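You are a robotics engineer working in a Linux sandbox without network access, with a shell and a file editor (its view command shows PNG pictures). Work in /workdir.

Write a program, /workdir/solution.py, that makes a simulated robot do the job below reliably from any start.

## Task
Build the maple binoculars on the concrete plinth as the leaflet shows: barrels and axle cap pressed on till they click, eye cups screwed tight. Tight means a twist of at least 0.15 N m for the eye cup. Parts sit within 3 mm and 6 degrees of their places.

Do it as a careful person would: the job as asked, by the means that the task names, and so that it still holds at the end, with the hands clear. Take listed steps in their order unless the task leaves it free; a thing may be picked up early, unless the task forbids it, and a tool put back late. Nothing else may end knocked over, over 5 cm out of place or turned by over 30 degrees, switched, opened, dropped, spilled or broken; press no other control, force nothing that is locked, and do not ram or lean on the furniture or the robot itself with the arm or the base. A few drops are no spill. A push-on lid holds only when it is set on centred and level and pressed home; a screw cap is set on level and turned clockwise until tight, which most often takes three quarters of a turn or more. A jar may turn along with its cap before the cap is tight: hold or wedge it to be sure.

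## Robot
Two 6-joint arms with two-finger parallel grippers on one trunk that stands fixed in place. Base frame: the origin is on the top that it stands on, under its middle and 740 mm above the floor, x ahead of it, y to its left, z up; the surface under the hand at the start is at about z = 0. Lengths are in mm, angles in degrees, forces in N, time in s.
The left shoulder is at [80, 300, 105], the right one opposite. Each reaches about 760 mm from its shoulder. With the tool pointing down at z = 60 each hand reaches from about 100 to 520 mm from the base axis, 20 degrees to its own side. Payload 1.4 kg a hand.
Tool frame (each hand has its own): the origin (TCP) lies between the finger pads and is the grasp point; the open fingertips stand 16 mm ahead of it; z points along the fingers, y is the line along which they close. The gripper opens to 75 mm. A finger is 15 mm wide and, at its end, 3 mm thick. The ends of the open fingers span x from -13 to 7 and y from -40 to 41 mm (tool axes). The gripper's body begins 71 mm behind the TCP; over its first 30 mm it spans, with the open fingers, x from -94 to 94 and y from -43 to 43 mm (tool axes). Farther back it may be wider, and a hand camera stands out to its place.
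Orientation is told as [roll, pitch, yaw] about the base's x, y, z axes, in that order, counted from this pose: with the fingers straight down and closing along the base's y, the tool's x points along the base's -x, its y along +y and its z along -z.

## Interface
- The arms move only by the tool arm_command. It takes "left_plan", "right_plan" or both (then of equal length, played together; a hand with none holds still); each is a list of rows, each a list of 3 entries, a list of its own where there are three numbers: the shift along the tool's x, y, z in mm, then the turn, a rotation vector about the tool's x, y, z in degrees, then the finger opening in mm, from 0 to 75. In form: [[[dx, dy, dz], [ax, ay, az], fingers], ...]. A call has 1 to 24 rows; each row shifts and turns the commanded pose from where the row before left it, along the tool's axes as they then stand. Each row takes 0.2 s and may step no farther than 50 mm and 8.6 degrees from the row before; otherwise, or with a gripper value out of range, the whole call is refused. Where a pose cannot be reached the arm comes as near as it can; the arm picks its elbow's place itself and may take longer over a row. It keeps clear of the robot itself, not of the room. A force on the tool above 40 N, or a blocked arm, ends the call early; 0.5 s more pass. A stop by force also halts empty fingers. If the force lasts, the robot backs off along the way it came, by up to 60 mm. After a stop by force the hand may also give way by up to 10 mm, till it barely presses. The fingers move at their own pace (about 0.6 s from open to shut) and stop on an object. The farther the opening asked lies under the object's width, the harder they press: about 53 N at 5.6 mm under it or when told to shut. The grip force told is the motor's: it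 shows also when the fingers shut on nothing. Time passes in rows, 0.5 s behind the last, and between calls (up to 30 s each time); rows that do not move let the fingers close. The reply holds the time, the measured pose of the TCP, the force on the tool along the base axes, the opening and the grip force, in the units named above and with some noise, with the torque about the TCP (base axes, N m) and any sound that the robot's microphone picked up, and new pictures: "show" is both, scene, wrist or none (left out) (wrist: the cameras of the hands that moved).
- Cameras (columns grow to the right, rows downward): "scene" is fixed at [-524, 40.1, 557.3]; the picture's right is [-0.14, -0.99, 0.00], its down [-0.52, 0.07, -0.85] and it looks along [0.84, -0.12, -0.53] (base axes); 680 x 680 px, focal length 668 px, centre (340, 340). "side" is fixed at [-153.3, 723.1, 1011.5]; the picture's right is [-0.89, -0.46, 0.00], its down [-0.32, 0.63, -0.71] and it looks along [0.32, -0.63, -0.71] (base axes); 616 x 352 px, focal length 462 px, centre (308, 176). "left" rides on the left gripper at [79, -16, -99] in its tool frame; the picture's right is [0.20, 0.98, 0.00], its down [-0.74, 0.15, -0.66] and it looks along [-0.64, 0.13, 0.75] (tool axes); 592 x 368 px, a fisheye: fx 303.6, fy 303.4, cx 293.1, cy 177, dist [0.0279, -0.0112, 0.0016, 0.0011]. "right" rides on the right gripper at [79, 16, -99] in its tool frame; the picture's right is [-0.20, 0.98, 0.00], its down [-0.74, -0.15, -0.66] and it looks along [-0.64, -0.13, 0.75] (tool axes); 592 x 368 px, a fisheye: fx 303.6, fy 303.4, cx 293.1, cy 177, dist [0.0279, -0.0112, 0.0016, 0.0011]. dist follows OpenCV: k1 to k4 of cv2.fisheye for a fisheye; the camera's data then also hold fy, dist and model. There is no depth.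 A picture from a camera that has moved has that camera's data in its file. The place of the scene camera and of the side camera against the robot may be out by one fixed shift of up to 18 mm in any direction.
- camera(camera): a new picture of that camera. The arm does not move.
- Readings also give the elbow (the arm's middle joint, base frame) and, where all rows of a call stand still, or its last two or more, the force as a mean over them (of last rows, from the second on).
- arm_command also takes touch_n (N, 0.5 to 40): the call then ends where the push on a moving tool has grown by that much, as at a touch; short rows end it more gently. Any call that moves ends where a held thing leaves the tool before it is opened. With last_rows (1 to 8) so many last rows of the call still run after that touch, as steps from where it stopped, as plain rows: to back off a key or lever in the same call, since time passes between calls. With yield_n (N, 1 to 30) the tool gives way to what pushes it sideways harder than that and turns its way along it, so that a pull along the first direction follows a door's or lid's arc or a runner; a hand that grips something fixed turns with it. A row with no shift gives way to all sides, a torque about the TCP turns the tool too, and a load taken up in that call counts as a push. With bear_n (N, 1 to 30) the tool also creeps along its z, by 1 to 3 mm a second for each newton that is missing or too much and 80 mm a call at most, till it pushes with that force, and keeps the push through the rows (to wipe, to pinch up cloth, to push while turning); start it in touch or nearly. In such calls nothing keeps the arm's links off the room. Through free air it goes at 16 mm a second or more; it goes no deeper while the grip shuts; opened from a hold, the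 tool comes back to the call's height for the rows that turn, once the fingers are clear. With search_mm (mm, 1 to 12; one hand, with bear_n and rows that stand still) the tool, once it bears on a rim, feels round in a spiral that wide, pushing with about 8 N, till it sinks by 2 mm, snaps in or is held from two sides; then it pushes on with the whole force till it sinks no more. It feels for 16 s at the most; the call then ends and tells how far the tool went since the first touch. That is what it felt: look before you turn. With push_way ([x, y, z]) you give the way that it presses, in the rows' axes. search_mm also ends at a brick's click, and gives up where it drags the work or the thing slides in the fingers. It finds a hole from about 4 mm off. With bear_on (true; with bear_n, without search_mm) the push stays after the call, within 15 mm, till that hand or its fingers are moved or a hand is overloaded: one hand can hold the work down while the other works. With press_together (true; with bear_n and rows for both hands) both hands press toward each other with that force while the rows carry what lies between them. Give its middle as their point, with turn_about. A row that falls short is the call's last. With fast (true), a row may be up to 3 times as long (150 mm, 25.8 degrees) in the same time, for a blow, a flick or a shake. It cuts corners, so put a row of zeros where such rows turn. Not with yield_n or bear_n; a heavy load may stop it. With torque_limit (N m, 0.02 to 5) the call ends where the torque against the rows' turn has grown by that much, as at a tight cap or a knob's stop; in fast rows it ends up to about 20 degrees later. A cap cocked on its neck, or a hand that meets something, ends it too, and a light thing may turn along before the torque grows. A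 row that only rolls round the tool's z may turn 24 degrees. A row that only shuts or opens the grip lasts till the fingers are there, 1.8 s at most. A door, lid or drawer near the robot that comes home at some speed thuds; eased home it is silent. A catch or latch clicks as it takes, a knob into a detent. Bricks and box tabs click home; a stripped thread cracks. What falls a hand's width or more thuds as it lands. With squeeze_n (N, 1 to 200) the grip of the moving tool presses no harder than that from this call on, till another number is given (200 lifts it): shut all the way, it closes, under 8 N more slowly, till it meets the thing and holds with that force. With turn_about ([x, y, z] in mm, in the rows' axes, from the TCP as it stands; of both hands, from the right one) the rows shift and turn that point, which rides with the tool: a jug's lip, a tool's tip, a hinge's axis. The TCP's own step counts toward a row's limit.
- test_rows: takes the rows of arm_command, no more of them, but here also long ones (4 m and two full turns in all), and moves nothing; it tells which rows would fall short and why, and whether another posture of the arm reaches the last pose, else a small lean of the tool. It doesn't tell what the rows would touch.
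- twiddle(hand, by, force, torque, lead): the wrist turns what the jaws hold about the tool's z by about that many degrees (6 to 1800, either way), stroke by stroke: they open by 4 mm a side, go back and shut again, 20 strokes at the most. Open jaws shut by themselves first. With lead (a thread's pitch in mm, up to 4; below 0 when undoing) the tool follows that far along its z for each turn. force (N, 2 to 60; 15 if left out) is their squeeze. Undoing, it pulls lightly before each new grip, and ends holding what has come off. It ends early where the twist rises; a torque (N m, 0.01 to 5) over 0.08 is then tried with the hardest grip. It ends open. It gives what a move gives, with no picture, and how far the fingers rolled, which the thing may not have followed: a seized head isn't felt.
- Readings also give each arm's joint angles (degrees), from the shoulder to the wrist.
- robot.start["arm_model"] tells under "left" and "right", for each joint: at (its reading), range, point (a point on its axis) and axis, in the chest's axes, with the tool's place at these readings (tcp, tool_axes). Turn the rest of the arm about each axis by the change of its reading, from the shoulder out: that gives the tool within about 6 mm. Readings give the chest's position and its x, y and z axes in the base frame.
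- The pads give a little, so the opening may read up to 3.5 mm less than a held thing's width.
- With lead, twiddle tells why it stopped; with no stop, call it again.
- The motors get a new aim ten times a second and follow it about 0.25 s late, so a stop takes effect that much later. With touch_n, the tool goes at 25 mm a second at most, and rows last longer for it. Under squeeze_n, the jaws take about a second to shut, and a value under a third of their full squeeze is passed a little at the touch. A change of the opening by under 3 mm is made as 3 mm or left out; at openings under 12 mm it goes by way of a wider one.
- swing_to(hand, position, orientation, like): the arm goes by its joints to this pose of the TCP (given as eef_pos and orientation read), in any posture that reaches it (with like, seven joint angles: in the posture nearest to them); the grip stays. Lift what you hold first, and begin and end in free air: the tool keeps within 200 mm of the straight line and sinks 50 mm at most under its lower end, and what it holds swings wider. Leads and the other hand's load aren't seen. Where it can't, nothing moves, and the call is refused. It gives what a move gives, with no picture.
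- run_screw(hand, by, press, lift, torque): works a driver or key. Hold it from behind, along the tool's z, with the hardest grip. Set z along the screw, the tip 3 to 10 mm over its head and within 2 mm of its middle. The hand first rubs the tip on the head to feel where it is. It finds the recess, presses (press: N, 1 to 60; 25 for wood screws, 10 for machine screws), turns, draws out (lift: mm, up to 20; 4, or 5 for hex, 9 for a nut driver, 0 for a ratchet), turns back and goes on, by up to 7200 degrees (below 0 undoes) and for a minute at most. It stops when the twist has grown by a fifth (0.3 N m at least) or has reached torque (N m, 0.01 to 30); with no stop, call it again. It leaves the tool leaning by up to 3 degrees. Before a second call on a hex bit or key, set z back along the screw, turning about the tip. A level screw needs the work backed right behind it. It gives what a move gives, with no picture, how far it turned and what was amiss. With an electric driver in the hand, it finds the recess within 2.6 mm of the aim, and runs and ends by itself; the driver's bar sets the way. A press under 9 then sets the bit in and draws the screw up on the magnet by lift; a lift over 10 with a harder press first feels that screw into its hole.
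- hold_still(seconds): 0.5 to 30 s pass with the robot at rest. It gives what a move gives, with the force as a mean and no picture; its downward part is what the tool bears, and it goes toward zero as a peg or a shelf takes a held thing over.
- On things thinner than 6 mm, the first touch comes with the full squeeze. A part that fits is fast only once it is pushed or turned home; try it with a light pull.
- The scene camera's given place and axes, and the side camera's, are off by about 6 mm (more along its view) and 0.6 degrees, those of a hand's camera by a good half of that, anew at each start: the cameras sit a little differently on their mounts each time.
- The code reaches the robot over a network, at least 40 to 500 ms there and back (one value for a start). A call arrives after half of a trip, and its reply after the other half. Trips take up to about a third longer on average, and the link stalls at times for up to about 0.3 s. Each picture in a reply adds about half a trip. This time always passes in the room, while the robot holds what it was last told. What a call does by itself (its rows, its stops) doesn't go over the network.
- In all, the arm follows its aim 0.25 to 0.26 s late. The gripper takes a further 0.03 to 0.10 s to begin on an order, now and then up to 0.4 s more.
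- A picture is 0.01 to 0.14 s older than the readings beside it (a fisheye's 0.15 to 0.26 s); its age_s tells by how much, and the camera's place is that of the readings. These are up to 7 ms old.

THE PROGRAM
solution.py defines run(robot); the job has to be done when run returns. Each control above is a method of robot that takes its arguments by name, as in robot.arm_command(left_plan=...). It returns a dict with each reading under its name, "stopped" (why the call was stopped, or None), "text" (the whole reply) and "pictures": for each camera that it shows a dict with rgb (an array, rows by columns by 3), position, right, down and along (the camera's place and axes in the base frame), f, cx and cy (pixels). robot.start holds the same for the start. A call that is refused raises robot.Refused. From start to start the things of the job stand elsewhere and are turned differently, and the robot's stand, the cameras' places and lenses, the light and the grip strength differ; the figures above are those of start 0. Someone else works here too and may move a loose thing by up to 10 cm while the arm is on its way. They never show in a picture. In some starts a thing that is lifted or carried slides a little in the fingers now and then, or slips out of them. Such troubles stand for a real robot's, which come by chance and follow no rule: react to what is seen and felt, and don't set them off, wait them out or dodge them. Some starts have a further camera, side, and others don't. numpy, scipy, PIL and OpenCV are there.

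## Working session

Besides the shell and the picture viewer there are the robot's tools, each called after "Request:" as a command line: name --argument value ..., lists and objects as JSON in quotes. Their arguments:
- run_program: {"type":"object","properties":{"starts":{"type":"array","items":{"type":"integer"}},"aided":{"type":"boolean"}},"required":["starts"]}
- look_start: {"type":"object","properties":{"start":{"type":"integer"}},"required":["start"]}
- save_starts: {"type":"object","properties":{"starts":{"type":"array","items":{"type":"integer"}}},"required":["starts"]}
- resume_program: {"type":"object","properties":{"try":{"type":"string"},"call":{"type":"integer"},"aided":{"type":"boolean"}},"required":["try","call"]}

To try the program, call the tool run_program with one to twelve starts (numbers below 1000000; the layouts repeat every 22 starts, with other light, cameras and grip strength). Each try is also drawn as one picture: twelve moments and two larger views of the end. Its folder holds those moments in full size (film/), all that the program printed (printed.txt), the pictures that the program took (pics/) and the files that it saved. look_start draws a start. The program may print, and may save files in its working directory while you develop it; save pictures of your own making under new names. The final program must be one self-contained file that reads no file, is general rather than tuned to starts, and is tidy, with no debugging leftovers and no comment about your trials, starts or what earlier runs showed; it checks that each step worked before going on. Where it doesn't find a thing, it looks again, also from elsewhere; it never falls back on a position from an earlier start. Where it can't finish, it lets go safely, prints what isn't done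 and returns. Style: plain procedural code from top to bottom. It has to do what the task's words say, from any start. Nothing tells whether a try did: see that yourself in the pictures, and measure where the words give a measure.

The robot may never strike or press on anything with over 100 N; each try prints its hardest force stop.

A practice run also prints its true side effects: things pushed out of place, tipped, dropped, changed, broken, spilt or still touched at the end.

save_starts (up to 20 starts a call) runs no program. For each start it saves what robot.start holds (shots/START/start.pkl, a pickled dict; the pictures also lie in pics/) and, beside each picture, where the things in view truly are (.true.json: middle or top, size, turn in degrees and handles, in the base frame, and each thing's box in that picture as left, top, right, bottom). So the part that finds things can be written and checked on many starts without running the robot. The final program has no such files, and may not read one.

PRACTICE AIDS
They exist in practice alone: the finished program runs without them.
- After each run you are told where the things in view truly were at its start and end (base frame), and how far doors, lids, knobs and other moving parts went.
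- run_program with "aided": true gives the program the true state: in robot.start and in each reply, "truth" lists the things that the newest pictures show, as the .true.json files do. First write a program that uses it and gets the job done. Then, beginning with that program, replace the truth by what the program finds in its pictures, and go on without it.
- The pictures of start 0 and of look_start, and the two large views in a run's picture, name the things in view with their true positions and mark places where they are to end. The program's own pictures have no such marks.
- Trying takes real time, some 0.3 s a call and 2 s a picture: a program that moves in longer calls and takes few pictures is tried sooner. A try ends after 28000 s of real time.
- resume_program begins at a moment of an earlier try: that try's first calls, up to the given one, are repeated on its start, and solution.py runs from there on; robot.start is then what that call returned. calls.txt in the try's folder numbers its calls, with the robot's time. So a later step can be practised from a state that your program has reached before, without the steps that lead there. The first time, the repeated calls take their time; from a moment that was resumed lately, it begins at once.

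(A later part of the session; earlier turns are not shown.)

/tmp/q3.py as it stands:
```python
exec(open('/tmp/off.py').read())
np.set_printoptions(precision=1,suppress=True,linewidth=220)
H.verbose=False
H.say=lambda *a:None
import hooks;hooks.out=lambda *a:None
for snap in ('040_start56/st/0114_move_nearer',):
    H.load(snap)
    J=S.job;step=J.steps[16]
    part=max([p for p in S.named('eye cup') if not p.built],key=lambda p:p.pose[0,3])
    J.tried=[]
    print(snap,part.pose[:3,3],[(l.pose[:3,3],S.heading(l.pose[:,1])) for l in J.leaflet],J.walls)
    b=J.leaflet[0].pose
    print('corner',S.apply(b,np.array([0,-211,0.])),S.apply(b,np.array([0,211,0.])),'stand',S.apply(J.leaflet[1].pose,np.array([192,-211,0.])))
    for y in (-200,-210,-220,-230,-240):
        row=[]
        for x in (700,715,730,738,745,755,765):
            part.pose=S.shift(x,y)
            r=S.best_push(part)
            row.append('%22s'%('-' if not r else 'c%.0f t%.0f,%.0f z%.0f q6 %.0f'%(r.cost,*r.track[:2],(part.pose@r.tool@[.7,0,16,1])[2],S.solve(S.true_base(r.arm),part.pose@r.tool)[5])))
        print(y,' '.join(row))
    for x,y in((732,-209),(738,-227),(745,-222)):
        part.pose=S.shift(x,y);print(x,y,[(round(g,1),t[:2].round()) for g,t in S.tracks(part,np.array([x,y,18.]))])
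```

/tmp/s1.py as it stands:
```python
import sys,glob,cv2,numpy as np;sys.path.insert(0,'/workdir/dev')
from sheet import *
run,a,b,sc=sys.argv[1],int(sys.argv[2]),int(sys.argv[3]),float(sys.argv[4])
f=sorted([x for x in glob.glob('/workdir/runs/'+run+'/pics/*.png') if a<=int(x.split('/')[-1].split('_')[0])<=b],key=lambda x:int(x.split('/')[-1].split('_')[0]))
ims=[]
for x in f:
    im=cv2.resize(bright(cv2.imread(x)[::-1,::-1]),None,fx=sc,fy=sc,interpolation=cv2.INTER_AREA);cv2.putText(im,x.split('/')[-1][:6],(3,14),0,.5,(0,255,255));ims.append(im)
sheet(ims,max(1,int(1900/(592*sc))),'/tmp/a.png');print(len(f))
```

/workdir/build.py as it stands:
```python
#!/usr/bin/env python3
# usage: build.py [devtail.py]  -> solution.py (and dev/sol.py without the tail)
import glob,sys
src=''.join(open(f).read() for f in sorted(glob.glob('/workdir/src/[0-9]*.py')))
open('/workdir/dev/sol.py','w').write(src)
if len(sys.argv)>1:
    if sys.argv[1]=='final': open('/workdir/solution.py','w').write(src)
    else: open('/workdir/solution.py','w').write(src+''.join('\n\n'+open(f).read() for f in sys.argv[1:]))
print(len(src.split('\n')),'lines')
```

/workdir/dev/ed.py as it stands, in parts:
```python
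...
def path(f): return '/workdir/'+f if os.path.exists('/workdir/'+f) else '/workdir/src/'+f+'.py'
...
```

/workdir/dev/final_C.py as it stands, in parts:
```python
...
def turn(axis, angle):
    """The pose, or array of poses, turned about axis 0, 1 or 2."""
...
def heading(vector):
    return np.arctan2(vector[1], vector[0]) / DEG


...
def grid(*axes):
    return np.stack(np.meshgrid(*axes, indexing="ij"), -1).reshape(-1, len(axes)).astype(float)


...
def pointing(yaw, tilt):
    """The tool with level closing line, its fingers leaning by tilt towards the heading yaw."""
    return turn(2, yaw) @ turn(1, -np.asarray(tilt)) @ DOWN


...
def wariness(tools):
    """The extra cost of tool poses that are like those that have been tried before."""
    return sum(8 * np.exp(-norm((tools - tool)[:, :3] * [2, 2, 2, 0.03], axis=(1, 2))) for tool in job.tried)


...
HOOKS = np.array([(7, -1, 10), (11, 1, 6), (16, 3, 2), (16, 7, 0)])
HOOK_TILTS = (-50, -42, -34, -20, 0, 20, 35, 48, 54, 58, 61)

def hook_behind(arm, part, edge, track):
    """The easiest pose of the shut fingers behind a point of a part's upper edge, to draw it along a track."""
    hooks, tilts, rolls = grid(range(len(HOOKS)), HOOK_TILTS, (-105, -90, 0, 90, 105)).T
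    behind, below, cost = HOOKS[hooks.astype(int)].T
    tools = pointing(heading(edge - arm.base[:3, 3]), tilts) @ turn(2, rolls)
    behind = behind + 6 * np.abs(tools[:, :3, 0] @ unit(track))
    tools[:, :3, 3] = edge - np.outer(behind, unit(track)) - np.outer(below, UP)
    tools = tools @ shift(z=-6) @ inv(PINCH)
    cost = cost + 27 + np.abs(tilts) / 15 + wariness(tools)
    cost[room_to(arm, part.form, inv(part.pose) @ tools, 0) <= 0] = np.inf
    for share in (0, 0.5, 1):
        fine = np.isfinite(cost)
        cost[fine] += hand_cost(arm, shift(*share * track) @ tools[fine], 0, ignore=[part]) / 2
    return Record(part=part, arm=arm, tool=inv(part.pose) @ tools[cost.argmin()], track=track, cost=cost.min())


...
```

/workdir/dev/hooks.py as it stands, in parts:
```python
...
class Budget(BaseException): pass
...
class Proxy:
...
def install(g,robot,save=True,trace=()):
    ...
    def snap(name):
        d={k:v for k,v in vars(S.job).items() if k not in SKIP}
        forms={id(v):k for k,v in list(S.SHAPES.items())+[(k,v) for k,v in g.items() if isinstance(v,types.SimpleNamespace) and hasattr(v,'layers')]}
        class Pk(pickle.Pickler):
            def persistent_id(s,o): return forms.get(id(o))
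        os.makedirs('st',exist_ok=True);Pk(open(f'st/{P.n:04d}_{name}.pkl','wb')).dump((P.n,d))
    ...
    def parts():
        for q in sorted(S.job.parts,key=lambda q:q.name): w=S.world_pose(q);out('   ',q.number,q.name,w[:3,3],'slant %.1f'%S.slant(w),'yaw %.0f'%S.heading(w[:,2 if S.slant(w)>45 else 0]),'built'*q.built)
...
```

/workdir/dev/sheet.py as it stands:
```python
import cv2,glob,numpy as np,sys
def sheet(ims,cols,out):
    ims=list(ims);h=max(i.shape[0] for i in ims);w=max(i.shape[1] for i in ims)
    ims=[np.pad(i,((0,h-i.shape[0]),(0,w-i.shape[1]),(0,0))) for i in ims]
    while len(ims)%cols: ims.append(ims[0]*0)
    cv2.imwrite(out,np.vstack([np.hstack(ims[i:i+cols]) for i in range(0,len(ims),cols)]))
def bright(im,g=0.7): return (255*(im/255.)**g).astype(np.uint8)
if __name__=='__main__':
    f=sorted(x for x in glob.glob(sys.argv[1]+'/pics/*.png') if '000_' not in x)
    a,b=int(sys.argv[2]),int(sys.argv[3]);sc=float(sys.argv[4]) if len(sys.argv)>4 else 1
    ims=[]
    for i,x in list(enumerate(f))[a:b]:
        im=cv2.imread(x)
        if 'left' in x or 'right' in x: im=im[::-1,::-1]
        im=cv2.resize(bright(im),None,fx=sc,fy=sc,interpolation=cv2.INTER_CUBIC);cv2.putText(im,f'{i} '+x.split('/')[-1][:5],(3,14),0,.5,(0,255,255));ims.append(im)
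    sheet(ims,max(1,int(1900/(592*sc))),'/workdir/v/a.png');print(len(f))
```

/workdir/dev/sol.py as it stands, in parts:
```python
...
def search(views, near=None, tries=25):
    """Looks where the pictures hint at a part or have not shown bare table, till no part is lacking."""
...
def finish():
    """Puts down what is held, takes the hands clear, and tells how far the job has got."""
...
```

```bash
cd /workdir && cat runs/051_start150/printed.txt; sed -n 2170,2424p solution.py
```

```text
Trying again: the bridge does not go on.
Trying again: the bridge does not go on.
Trying again: the bridge does not go on.
The binoculars are built.
# ---------------------------------------------------------------- putting a part on

def best_spin(arm, step):
    """How to turn the held part about its axis so that the hand has the most room at the seat."""
    part = held_by(arm)
    (place, depth), options = seat(step), spins(part.form, 10)
    tools = shift(z=DROP.get(part.name, 0)) @ place @ options @ inv(in_hand(part))
    cost = hand_cost(arm, tools, part.width + 10, depth + 3)
    planned = np.array([norm(rotvec(tool @ inv(part.planned))) for tool in tools])
    return options[np.argmin(np.minimum(cost, 50) + planned / 30)]


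def off_seat(part, step):
    """How a part stands against its seat: x, y and z in the seat's axes, and its turn about the vertical."""
    pose = inv(seat(step)[0]) @ world_pose(part)
    return np.r_[pose[:3, 3], wrap(heading(pose[:, 0]), part.form.period) if part.form.period else 0]


def by_seat(step, spin, offset):
    """The pose that stands against the seat by such an offset."""
    return seat(step)[0] @ shift(*offset[:3]) @ turn(2, offset[3]) @ spin


def level_out(arm, goal):
    """Takes the held part to a pose, minding its slant more than its place."""
    part = held_by(arm)
    free_move(arm, straight(arm, goal))
    settle(arm, in_hand(part), goal, weighing(np.eye(4), [1.5, 1.5, 2, 0.7, 0.7, 1 if part.form.period else 6]))
    part.least_slant = slant(world_pose(part))


def check_plinth(view):
    """The bare plinth is a loose thing, too. It has to show plainly where it is thought to be."""
    plinth = job.base.part
    if plinth.number not in view.seen or view.seen[plinth.number].share < 0.7:
        lose(plinth, plinth.pose[:3, 3])
        raise Trouble("the plinth is not where it was")


def bring_over(arm, step):
    """Carries the held part to just above its guides. Gives its turn about its axis."""
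    spin = best_spin(arm, step)

    def over(height):
        return by_seat(step, spin, [0, 0, seat(step)[1] + height, 0])

    travel(arm, way_to(arm, over(HOVER))[0])
    check_hold(arm)
    free_move(arm, way_to(arm, over(HOVER)))
    view = check_hold(arm)
    if step.number == 0:
        check_plinth(view)
    level_out(arm, over(HOVER))
    return spin


def shoulder_sweep(arm, point):
    """How the shoulder shifts and turns the hand at this point for each mm that it raises it."""
    sweep = jacobian(chain(true_base(arm), posture(arm)), point)[:, 1]
    return sweep / sweep[2]


def dip(arm, distance):
    """Lowers the held part by the shoulder alone, which stirs no other joint."""
    start = posture(arm)
    rate = jacobian(chain(true_base(arm), start), world_pose(held_by(arm))[:3, 3])[2, 1]
    drive(arm, np.linspace(start, start - np.eye(6)[1] * distance / rate, 4)[1:])


def line_up(arm, step, spin, offset):
    """Holds the part so that a dip takes it through this offset. Gives the offset that it will truly pass."""
    part = held_by(arm)
    tolerances = [0.25, 0.25, 1.5, 3, 3, {0: 8, 180: 0.3, 360: 0.8}[part.form.period]]
    for attempt in range(9):
        for guide, _, _ in step.guides:
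            add_doubt(guide.part, SWAY)
        check_hold(arm)
        entry = by_seat(step, spin, offset)
        sweep = shoulder_sweep(arm, entry[:3, 3])
        weights = weighing(np.eye(4), tolerances) @ (np.eye(6) - np.outer(sweep * [1, 1, 0, 1, 1, 1], np.eye(6)[2]))
        goal = nudge(entry, sweep * (HOVER + CHAMFERS))
        miss = gap(world_pose(part), goal)
        if norm(weights @ miss) < 1.2 + 0.1 * attempt or attempt > 1 and norm(miss[:2]) > 5:
            break
        if slant(world_pose(part)) > part.least_slant + 3:
            level_out(arm, shift(z=3) @ goal)
        else:
            settle(arm, in_hand(part), goal, weights * 0.8, 2)
    now = off_seat(part, step)
    return now - (now[2] - offset[2]) * np.r_[sweep[:3] @ seat(step)[0][:3, :3], 0]


def strain_for(arm, joints, force):
    """How far the commands have to lead the joints for the hand to bear down with this force."""
    poses = chain(true_base(arm), joints)
    return -force * jacobian(poses, (poses[6] @ lead_point(arm))[:3, 3])[2] / DEG / 1000 / STIFFNESS


PUSHES = (10, 17, 23, 29, 35, 41, 47)  # N as commanded; less of it arrives once the part gives way
FIRMEST = 30  # N as read
WEDGED = 3  # how far in its hood a barrel begins to hold


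def clicked():
    return "snap" in job.heard or "click" in job.heard


def press(arm, forces):
    """Presses the held part straight down with each force in turn, unless it slides off. Tells whether it has clicked."""
    joints, start = posture(arm), world_pose(held_by(arm))
    rest = rest_aim(arm, joints) + friction(arm, joints) * (JOINTS == 1)
    for low, high in zip((0,) + forces, forces):
        reply = command(arm, [rest + strain_for(arm, joints, force) for force in np.linspace(low, high, 5)[1:]])
        slid = norm(gap(start, world_pose(held_by(arm)))[:2]) > 4
        if clicked() or slid or arm.aim is None or reply[arm.name + "_force"][2] > FIRMEST:
            break
    relax(arm)
    return clicked()


def press_on(arm, step, spin):
    """Sets a wedged barrel straight and presses harder, as lifting it would take its hood along. Tells whether it is in."""
    for _ in range(3):
        check_hold(arm)
        height = off_seat(held_by(arm), step)[2]
        if height > seat(step)[1] - WEDGED:
            return False
        drive(arm, straight(arm, by_seat(step, spin, [0, 0, height, 0])))
        if press(arm, PUSHES):
            return True
    print("A barrel is pressed in, but no click was heard.")
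    return True


def slide_home(arm, step, spin, offset):
    """Lowers the part down its guides. Tells whether it is on them at all.

    Where it stops short it is jiggled. Off a ledge, such as a pin's shoulder or the axle's top, it is lifted for that.
    """
    part, goal = held_by(arm), DROP.get(step.name, 0) + THREAD.get(step.name, 0)
    mouth, aim, stops = seat(step)[1] - ENTERED, np.array(offset), 0
    while stops < 9:
        height = off_seat(part, step)[2]
        aim[2] = max(goal - 2, height - (14 if height > mouth - LEDGES else 40))
        drive(arm, straight(arm, by_seat(step, spin, aim), 3))
        before, height = height, off_seat(part, step)[2]
        if height < min(goal + 1.3 + 0.35 * stops, mouth):
            return True
        if height < min(aim[2] + 3, before - 5):
            continue
        aim = offset + job.random.normal(size=4) * [1, 1, 0, 1.5] * (stops > 0)
        stops += 1
        if height > goal + 6:
            aim[2] = height + 4
            drive(arm, straight(arm, by_seat(step, spin, aim), 2))
            check_hold(arm)
            settle(arm, in_hand(part), by_seat(step, spin, aim), weighing(np.eye(4), [0.5, 0.5, 1.5, 2, 2, 4]), 4)
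    if off_seat(part, step)[2] < mouth - 2:
        raise Trouble(f"the {part.name} sticks on its way down")
    return False


def engage(arm, step, spin):
    """Tries the held part on its guides till it slides down them, or clicks home.

    A picture leaves the part's place in doubt, most of all along the line of sight. That doubt is kept as a cloud
    of possible errors, which each blocked try thins out by where and how high it was blocked.
    """
    part = held_by(arm)
    (place, depth), gripped = seat(step), part.pose
    sight_line = unit(place[:3, 3] + depth * UP - (tool_pose(arm) @ mount(arm))[:3, 3]) @ place[:3, :3]
    errors = job.random.normal(size=(2000, 4)) * [0.35, 0.35, 0.7, 0.3]
    errors[::3] *= [3.5, 3.5, 1.5, 2.5]
    errors += np.outer(job.random.standard_t(4, 2000), np.r_[sight_line, 0])
    belief = np.ones(len(errors))
    span = part.form.layers[0].x1 * (len(step.guides) > 1)

    def fits(offsets):
        miss = offsets[..., None, :] + errors
        return 1 / (1 + (np.hypot(miss[..., 0], np.abs(miss[..., 1]) + span * DEG * np.abs(miss[..., 3])) / PLAY) ** 6)

    def height():
        return off_seat(part, step)[2] - depth

    for _ in range(12):
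        options = -errors[job.random.choice(len(errors), 150, p=belief / belief.sum())] * [1, 1, 0, span > 0]
        wanted = options[np.argmax(fits(options) @ belief)] + [0, 0, depth - CHAMFERS, 0]
        offset = line_up(arm, step, spin, wanted)
        if step.name in PRESSED and norm(gap(gripped, part.pose)[:3]) > 2:
            raise Trouble(f"the {part.name} has slid in the fingers")
        if step.name in PRESSED and norm((offset - wanted)[:2]) > 1:
            continue
        job.heard = ""
        dip(arm, max(height(), 0) + 5)
        blocked_at = height()
        if step.name in PRESSED:
            if press(arm, PUSHES[:5]) or step.name == "barrel" and height() < -WEDGED and press_on(arm, step, spin):
                return
        else:
            if height() > -3:
                press(arm, (4,))
            if min(blocked_at, height()) < -ENTERED and slide_home(arm, step, spin, wanted):
                return
        belief *= (1.04 - fits(offset)) * (0.1 + np.exp(-0.5 * (blocked_at + errors[:, 2]) ** 2))
        dip(arm, min(height(), 0) - HOVER - 1.5)
    raise Trouble(f"the {part.name} does not go on")


SETTLING = [0.7, 0.7, 1, 0.7, 0.7, 1.5]  # how a part may come to rest on its guides


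def resting(step):
    return shift(z=THREAD.get(step.name, 0)) @ seat(step)[0]


def find_on_guides(arm, step, part):
    """Looks at what height a part has come to rest on its guides. Tells how plainly it shows there.

    Its colour counts only where its edges leave a doubt, since glare can change it.
    """
    def fit_at(height):
        part.pose = shift(z=height) @ resting(step)
        reset_doubt(part, np.multiply(SETTLING, 1.5))
        return try_part(view, part) or Record(share=0)

    part.built = True
    view = look(arm)
    part.built = False
    fit = view.seen.get(part.number)
    if not fit or fit.share < 0.7:
        fit = fit_at(max(np.arange(0, seat(step)[1] + 3, 3), key=lambda height: fit_at(height).share - 0.2 * (height > 0)))
        if fit.share > 0.5:
            use_fit(view, part, fit)
    colour = colour_share(view, part, seen_pose(view, part), part.form.colour)
    return fit.share if fit.share > 0.75 else min(fit.share, 4 * colour)


def count_as_built(step, part):
    if off_seat(part, step)[2] > THREAD.get(step.name, 0) + 3 or slant(part.pose) > 5:
        raise Trouble(f"the {part.name} has stuck above its seat")
    part.built, step.part = True, part


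def put_on(arm, step):
    part = held_by(arm)
    engage(arm, step, bring_over(arm, step))
    let_go(arm, resting(step), SETTLING)
    leave(arm)
    if find_on_guides(arm, step, part) < 0.2:
        lose(part, part.pose[:3, 3])
        raise Trouble(f"the {part.name} has not stayed on")
    count_as_built(step, part)


# ---------------------------------------------------------------- screwing
```

```bash
cd /workdir && cp -r src dev/src_C && grep -n "def pointing" -A6 src/*.py && grep -n "def grid" -A4 src/*.py && cat dev/ed.py && cat > /tmp/e1.py <<'E'
import sys,glob;sys.path.insert(0,'/workdir/dev')
f=[x for x in glob.glob('/workdir/src/*.py') if 'def hook_behind' in open(x).read()][0]
s=open(f).read()
a='''    hooks, tilts, rolls = grid(range(len(HOOKS)), HOOK_TILTS, (-105, -90, 0, 90, 105)).T
    behind, below, cost = HOOKS[hooks.astype(int)].T
    tools = pointing(heading(edge - arm.base[:3, 3]), tilts) @ turn(2, rolls)
'''
b='''    hooks, swings, tilts, rolls = grid(range(len(HOOKS)), (-24, -12, 0, 12, 24), HOOK_TILTS, (-105, -90, 0, 90, 105)).T
    behind, below, cost = HOOKS[hooks.astype(int)].T
    tools = pointing(heading(edge - arm.base[:3, 3]) + swings, tilts) @ turn(2, rolls)
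'''
assert a in s;s=s.replace(a,b)
a='cost = cost + 27 + np.abs(tilts) / 15 + wariness(tools)'
assert a in s;s=s.replace(a,'cost = cost + 27 + np.abs(tilts) / 15 + np.abs(swings) / 8 + wariness(tools)')
open(f,'w').write(s);print(f)
E
python3 /tmp/e1.py && ./build.py && cmp solution.py dev/final_C.py && sed -i "s/'c%.0f t%.0f,%.0f z%.0f q6 %.0f'/'c%.0f t%.0f,%.0f z%.0f q5 %.0f'/; s/part.pose@r.tool)\[5\]/part.pose@r.tool)[4]/" /tmp/q3.py && time python3 /tmp/q3.py | tail -9 | head -6
```

```text
src/2_arm.py:104:def pointing(yaw, tilt):
src/2_arm.py-105-    """The tool with level closing line, its fingers leaning by tilt towards the heading yaw."""
src/2_arm.py-106-    return turn(2, yaw) @ turn(1, -np.asarray(tilt)) @ DOWN
src/2_arm.py-107-
src/2_arm.py-108-
src/2_arm.py-109-# ---------------------------------------------------------------- the shape of the hand
src/2_arm.py-110-
src/1_base.py:98:def grid(*axes):
src/1_base.py-99-    return np.stack(np.meshgrid(*axes, indexing="ij"), -1).reshape(-1, len(axes)).astype(float)
src/1_base.py-100-
src/1_base.py-101-
src/1_base.py-102-# ---------------------------------------------------------------- the shapes of the parts
import os
def path(f): return '/workdir/'+f if os.path.exists('/workdir/'+f) else '/workdir/src/'+f+'.py'
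def sub(f,a,b,n=1):
    f=path(f);s=open(f).read();assert a in s,(f,a);open(f,'w').write(s.replace(a,b) if n==0 else s.replace(a,b,n))
def cut(f,a,b,new):
    f=path(f);s=open(f).read();i=s.index(a);j=s.index(b,i+1) if b else len(s);open(f,'w').write(s[:i]+new+s[j:])
/workdir/src/8_build.py
2683 lines
corner [ 671.9 -206.5    0. ] [376.1  94.5   0. ] stand [808.8 -71.9   0. ]
-200 c10 t-56,-33 z11 q5 -24 c10 t-46,-46 z15 q5 -28 c15 t-56,-33 z17 q5 -17 c18 t-46,-46 z17 q5 -29 c28 t-63,-17 z19 q5 -16 c37 t-30,17 z15 q5 -18                      -
-210 c4 t-56,-33 z11 q5 -14 c5 t-56,-33 z11 q5 -14 c11 t-56,-33 z15 q5 -16 c16 t-56,-33 z17 q5 -17 c21 t-56,-33 z19 q5 -17  c30 t-65,0 z19 q5 -16 c37 t-30,17 z15 q5 -18
-220 c-2 t-56,-33 z11 q5 -14 c2 t-56,-33 z11 q5 -14 c8 t-56,-33 z15 q5 -16 c10 t-56,-33 z15 q5 -16 c13 t-63,-17 z15 q5 -16 c18 t-56,-33 z19 q5 -17  c24 t-65,0 z19 q5 -17
-230 c-0 t-63,-17 z11 q5 -3 c4 t-63,-17 z11 q5 -14 c8 t-56,-33 z15 q5 -15 c8 t-56,-33 z15 q5 -16 c9 t-63,-17 z15 q5 -16 c13 t-63,-17 z17 q5 -17  c17 t-65,0 z17 q5 -17
-240 c-0 t-63,-17 z11 q5 -3  c3 t-63,-17 z11 q5 -3 c6 t-63,-17 z11 q5 -14 c7 t-63,-17 z15 q5 -16 c7 t-63,-17 z15 q5 -16  c10 t-65,0 z15 q5 -17  c12 t-65,0 z15 q5 -22
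real	0m12.583s
user	0m12.658s
sys	0m0.110s
```

```bash
cd /workdir && ls runs/051_start150/pics/*.png | xargs -n1 basename | sed 's/.png//;s/_right/r/;s/_left/l/' | sort -n | tr '\n' ' '; wc -l runs/051_start150/calls.txt; python3 /tmp/s1.py 051_start150 330 760 0.3
```

```text
000_scene 000_side 000l 000r 008r 013r 016r 020r 022r 026r 031l 035l 038l 042l 044l 048l 054r 057r 063r 068r 072r 078r 083r 087r 094r 101r 105r 109r 114r 117r 122r 128r 131r 133r 135r 139r 141r 144r 148r 156r 162l 164l 171l 174l 177l 182l 185l 189l 192l 198l 201l 203l 210l 213l 217l 221l 224l 230l 236r 239r 250r 254r 258r 262r 265r 267r 269r 273r 277r 285r 290r 293r 298r 305r 308r 310r 313r 316r 326r 329r 332r 337r 343r 346r 348r 351r 354r 357r 367r 369r 371r 378r 383r 386r 390r 393r 396r 400r 403r 405r 407r 410r 414r 421r 425r 428r 433r 437r 441r 444r 449r 453r 456r 459r 462r 465r 469r 473r 475r 480r 484r 489r 492r 495r 500r 505r 508r 511r 516r 520r 525r 528r 531r 534r 540r 544r 547r 552r 555r 559r 562r 564r 569r 574r 576r 582r 586r 589r 593r 596r 598r 603r 608r 611r 613r 615r 620r 624r 627r 629r 635r 639r 641r 646r 649r 653r 658r 661r 663r 667r 672r 676r 680r 683r 685r 690r 694r 697r 700r 702r 707r 711r 713r 719r 723r 726r 729r 732r 737r 741r 743r 748r 752r 755r 757r 763r 767r 769r 771r 777r 781r 784r 788r 791r 793r 798r 804r 807r 809r 812r 817r 821r 824r 829r 833r 836r 841r 844r 849r 851r 856r 859r 863r 865r 868r 870r 875r 879r 882r 884r 889r 893r 899r 901r 904r 909r 913r 916r 918r 923r 927r 930r 933r 938r 942r 944r 947r 949r 955r 959r 965r 968r 971r 977r 980r 982r 989r 993r 997r 1001r 1011r 1014r 1017r 1021r 1026r 1029r 1031r 1033r 1040r 1042r 1044r 1052r 1055r 1058r 1061r 1064r 1067r 1075r 1077r 1079r 1085r 1088r 1092r 1094r 1097r 1103r 1108r 1118r 1122l 1124l 1130l 1133l 1136l 1141l 1147r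 1150r 1155r 1159r 1161r 1164r 1168r 1171r 1174r 1177r 1186r 1189r 1193r 1197r 1202r 1204r 1207r 1209r 1216r 1219r 1222r 1227r 1232r 1235r 1237r 1239r 1247r 1250r 1252r 1260r 1265r 1268r 1272r 1276r 1278r 1284r 1289r 1292r 1295r 1298r 1300r 1307r 1316r 1320r 1323r 1328r 1333r 1335r 1338r 1341r 1344r 1348r 1354r 1363r 1365r 1368r 1373r 1376r 1379r 1381r 1384r 1387r 1393r 1395r 1397r 1399r 1407r 1414r 1428r 1436r 1444r 1454r 1462r 1469r 1476r 1487r 1498r 1508r 1517r 1530r 1534l 1537l 1542l 1547l 1550l 1553l 1556l 1558l 1566l 1568l 1570l 1572l 1578l 1584l 1592l 1600l 1607l 1615l 1626l 1633l 1639l 1645l 1651l 1659l 1666l 1673l 1686l 1615 runs/051_start150/calls.txt
115
```

View /tmp/a.png

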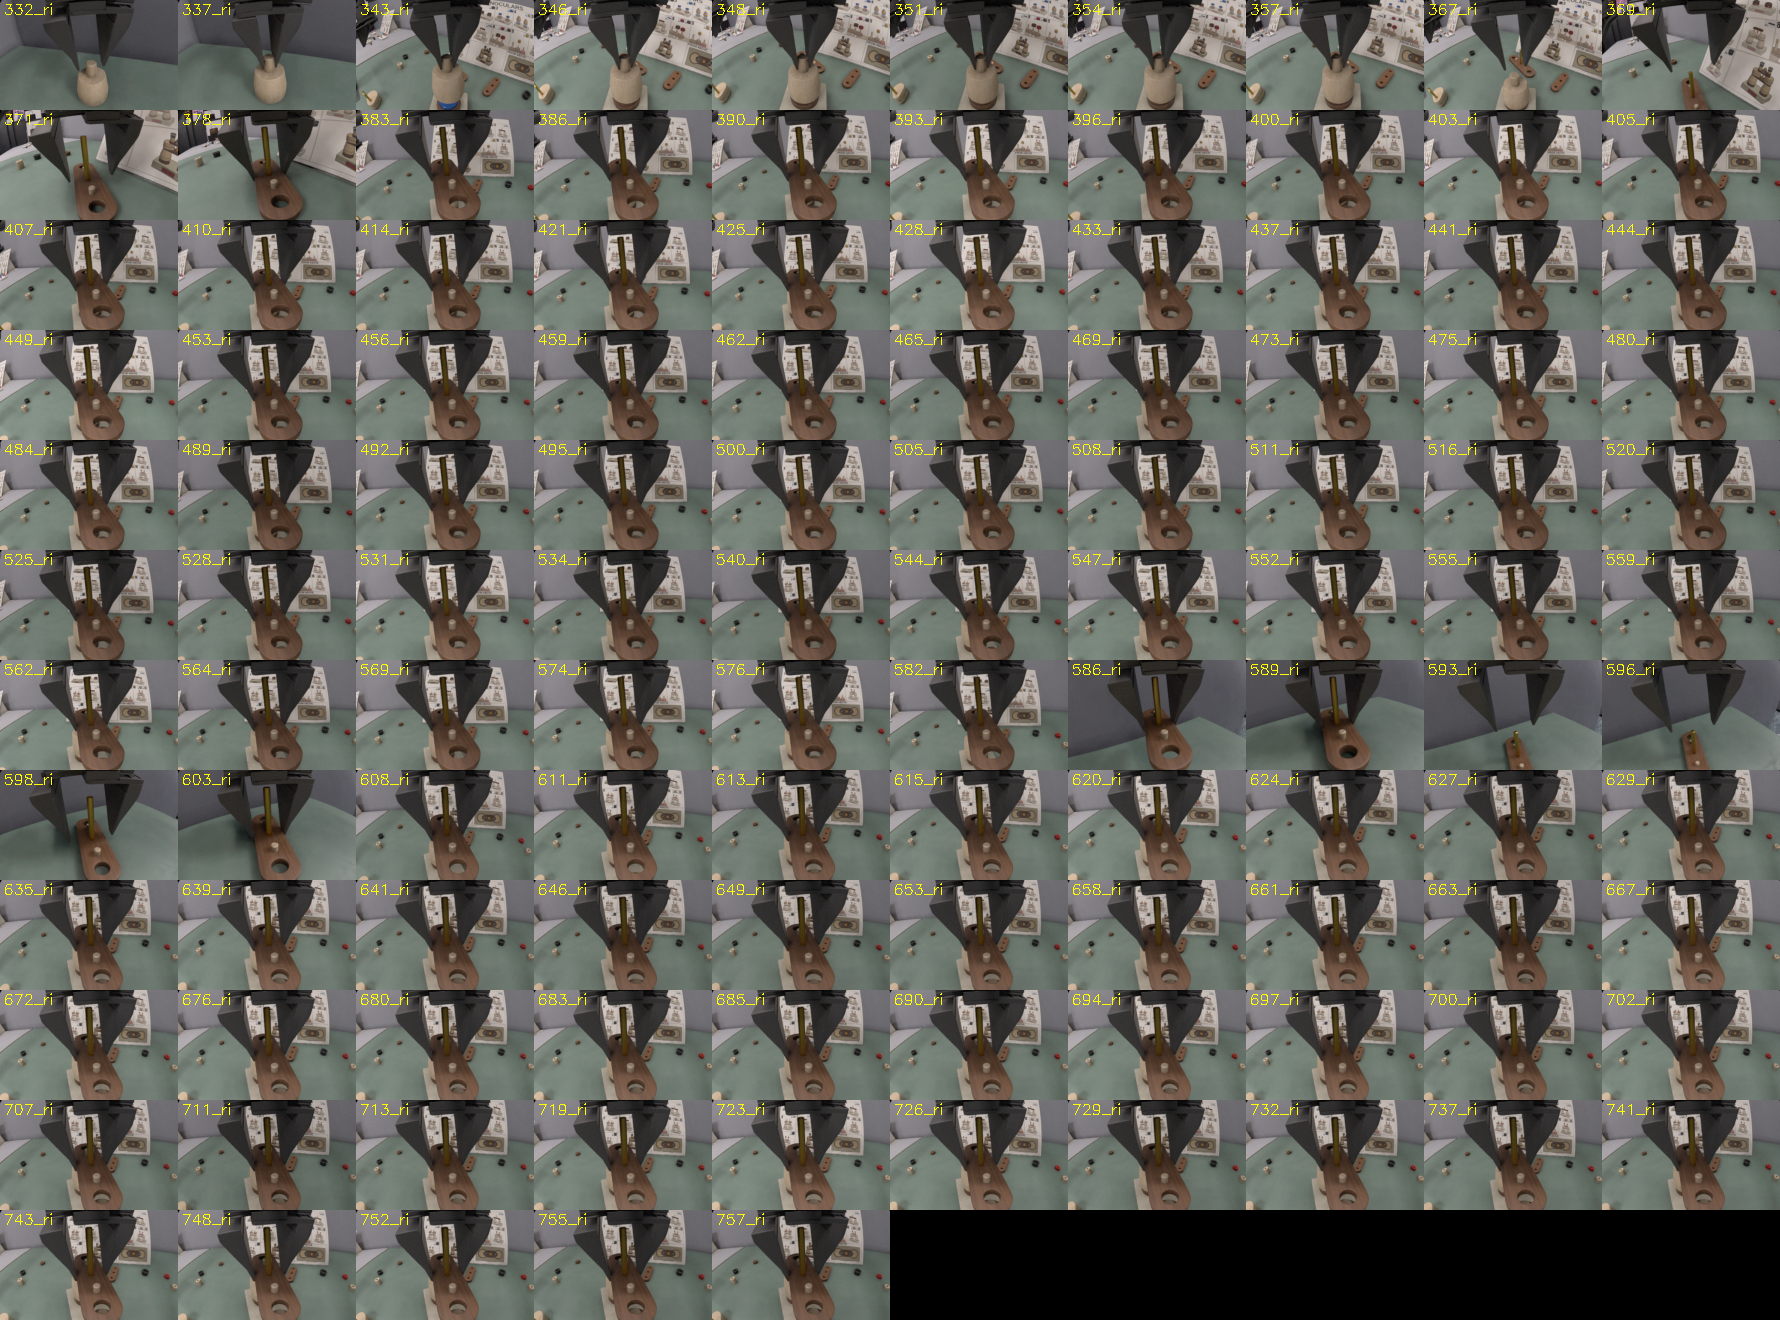

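```bash
cd /workdir && cat > /tmp/s2.py <<'E'
import sys,glob,cv2,numpy as np;sys.path.insert(0,'/workdir/dev')
from sheet import *
run=sys.argv[1];ims=[]
for n in sys.argv[2:]:
    x=glob.glob(f'/workdir/runs/{run}/pics/{int(n):03d}_*.png')[0]
    im=bright(cv2.imread(x)[::-1,::-1])[40:,130:460];im=cv2.resize(im,None,fx=1.4,fy=1.4,interpolation=cv2.INTER_CUBIC);cv2.putText(im,n,(3,14),0,.5,(0,255,255));ims.append(im)
sheet(ims,4,'/tmp/a.png')
E
python3 /tmp/s2.py 051_start150 383 393 489 608 615 798 817 829 1014 1021 1033 1044
```

```text
(no output)
```

View /tmp/a.png

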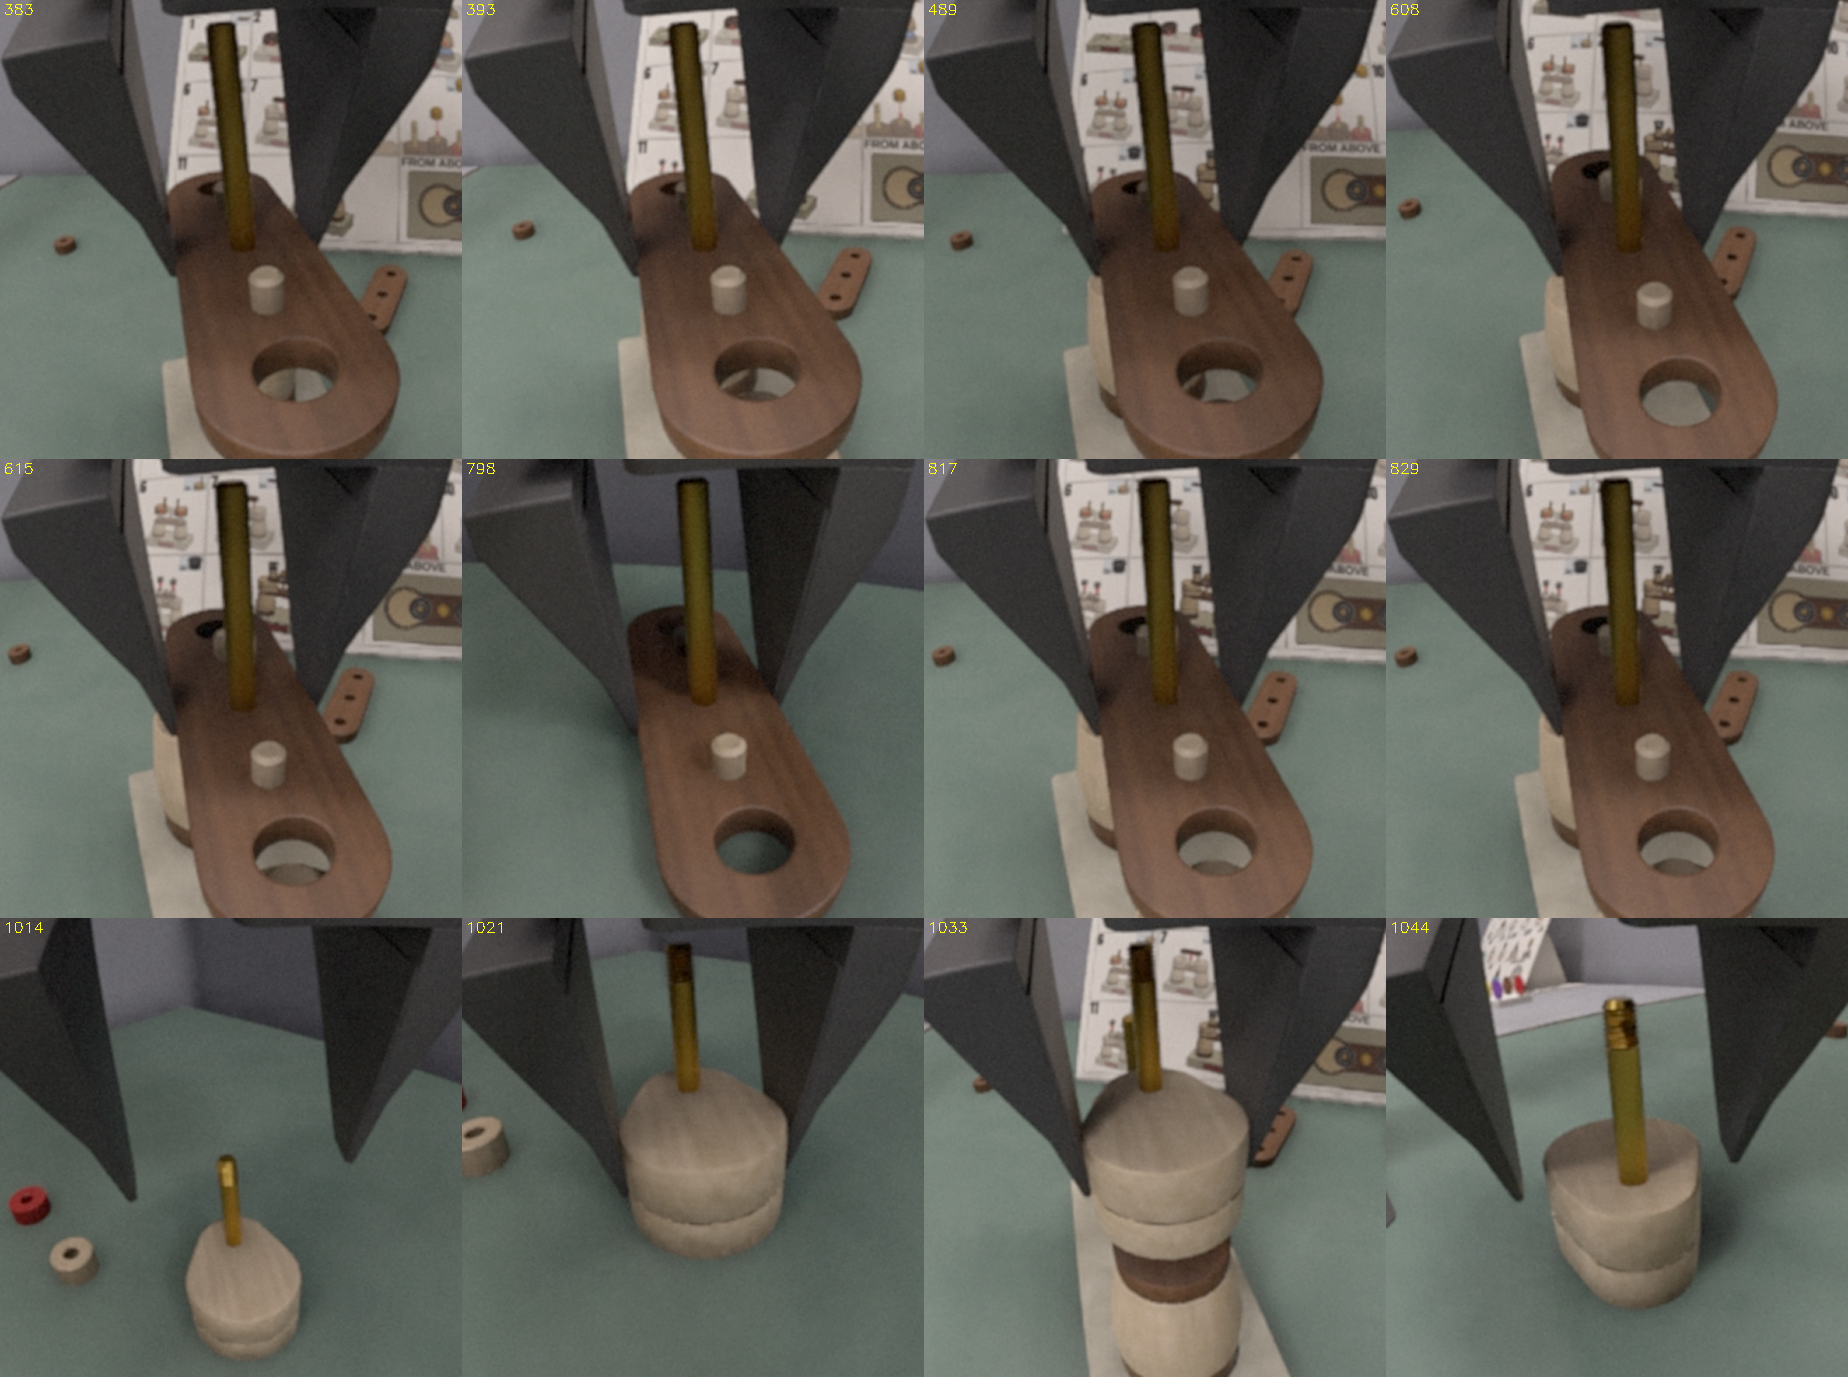

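```bash
cd /workdir && python3 /tmp/s2.py 051_start150 367 386 403 425 449 965 971 977 989 993 997 1001; python3 - <<'E'
import glob,re
# pecks per engage for the bridge in dev runs
for f in sorted(glob.glob('/workdir/runs/04*/log.txt')+glob.glob('/workdir/runs/03[7-9]*/log.txt')):
    cur=None;res=[]
    for l in open(f):
        m=re.search(r'\]\s+engage (?!->)(.*)',l)
        if m: cur=[m.group(1).strip(),0];res.append(cur)
        elif 'PECK' in l and cur: cur[1]+=1
    b=[n for k,n in res if k=='bridge'];y=[n for k,n in res if k=='yoke']
    if b: print(f.split('/')[-2],b,y,end=' | ')
E
echo; cat runs/0{48,49,50,51}*/printed.txt runs/04[4-7]*/printed.txt | grep -o "Trying again.*" | sort | uniq -c | sort -rn
```

```text
038_start22 [1] [1] | 038_start24 [1] [1] | 038_start26 [1, 1] [1] | 038_start28 [1] [2] | 038_start29 [1, 1, 1] [1] | 038_start30 [1] [2] | 038_start33 [1] [1] | 038_start34 [1] [1] | 038_start35 [1] [1] | 038_start36 [1] [1] | 038_start38 [1, 1] [1] | 038_start41 [1, 1] [1] | 039_start20 [1] [1] | 039_start21 [1] [1] | 039_start22 [3] [1] | 039_start23 [1] [1] | 039_start24 [1] [1] | 039_start25 [1] [1, 1] | 039_start27 [2] [1] | 039_start31 [2] [6, 3] | 039_start32 [1] [1] | 039_start37 [1] [1] | 039_start39 [7] [2] | 039_start40 [1] [7, 4] | 040_start44 [1] [1] | 040_start46 [1] [] | 040_start48 [1] [1] | 040_start50 [1] [1] | 040_start51 [1] [1] | 040_start52 [1] [1] | 040_start53 [1] [4] | 040_start56 [2] [1] | 040_start57 [1] [1] | 040_start58 [1] [2] | 040_start63 [12, 12, 1] [10] | 040_start65 [1] [1] | 043_start66 [1] [1] | 043_start67 [1] [1] | 043_start68 [1] [1] | 043_start69 [1] [1, 7] | 043_start70 [1] [1] | 043_start71 [1] [1] | 043_start72 [1] [1] | 043_start73 [1] [1] | 043_start74 [1] [1] | 043_start75 [1] [1] | 043_start76 [1] [1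] | 043_start77 [1] [1] | 047_start128 [1] [1] | 047_start129 [1] [1] | 047_start88 [1] [1] | 047_start89 [1] [1] | 047_start90 [1] [] | 047_start91 [1] [1] | 047_start92 [1] [1] | 047_start93 [1] [1] | 047_start94 [1] [1] | 047_start95 [1] [1] | 047_start96 [1] [1] | 047_start97 [1] [1] | 049_start134 [1] [] | 049_start66 [1] [] | 049_start68 [1] [] | 049_start70 [1] [] | 049_start71 [1] [] | 049_start77 [1] [] | 049_start90 [1] [] | 
     16 Trying again: the right arm was stopped on its way.
     15 Trying again: the barrel has slipped out.
     12 Trying again: the eye cup cannot be got at.
     10 Trying again: the dioptre ring cannot be got at.
     10 Trying again: the barrel is not to be found.
      9 Trying again: the bridge is not to be found.
      8 Trying again: the lens cannot be got at.
      6 Trying again: the prism housing is not to be found.
      4 Trying again: the barrel is not where it was.
      3 Trying again: the right arm finds no free way.
      3 Trying again: the lens is not where it was.
      3 Trying again: the lens hood does not go on.
      3 Trying again: the left arm was stopped on its way.
      3 Trying again: the bridge does not go on.
      2 Trying again: the prism housing is not where it was.
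      2 Trying again: the lens hood is not where it was.
      2 Trying again: the bridge has slipped out.
      2 Trying again: the bridge has not stayed on.
      2 Trying again: the axle cap is not where it was.
      1 Trying again: the yoke sticks on its way down.
      1 Trying again: the prism housing has slipped out.
      1 Trying again: the plinth is not where it was.
      1 Trying again: the long eyepiece is not where it was.
      1 Trying again: the hand does not get round the yoke.
      1 Trying again: the grip on the yoke has failed.
      1 Trying again: the eye cup is not where it was.
      1 Trying again: the dioptre ring has slipped out.
      1 Trying again: the bridge is not where it was.
      1 Trying again: the barrel has slid in the fingers.
```

View /tmp/a.png

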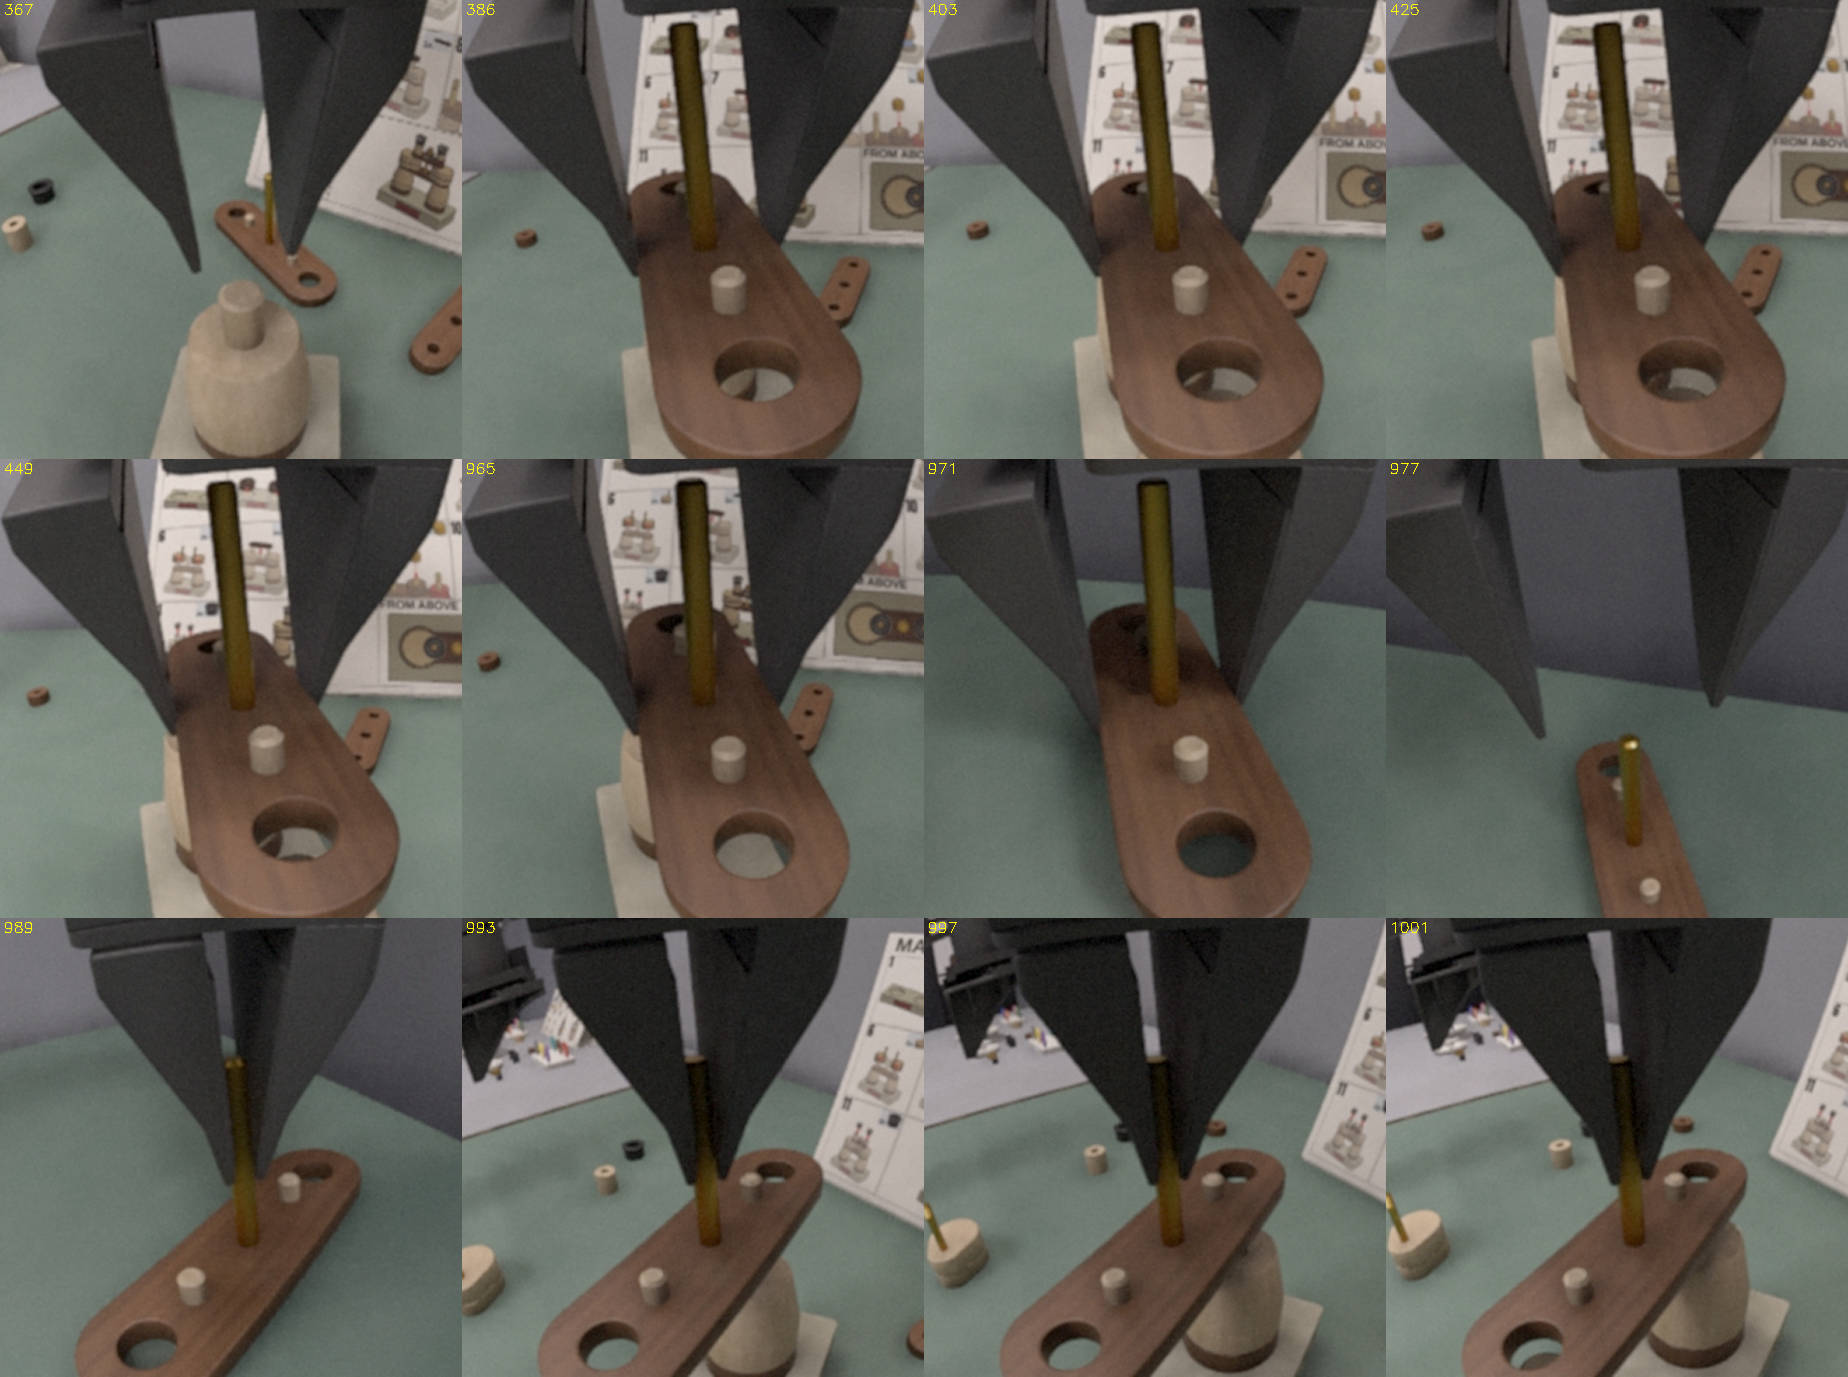

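```bash
cd /workdir && cat > dev/t5.py <<'E'
_run=run
def run(robot):
    import sys,time;sys.path.insert(0,'/workdir/dev');import hooks
    H=hooks.install(globals(),robot)
    def stop(step): H.parts();raise hooks.Budget('prepared')
    globals()['carry_out']=stop
    try: _run(H.P)
    except hooks.Budget as e: print(e)
    except Exception: hooks.out(hooks.traceback.format_exc());print(hooks.traceback.format_exc()[-160:])
    H.snap('end');H.finish()
E
./build.py dev/t5.py
```

```text
2683 lines
```

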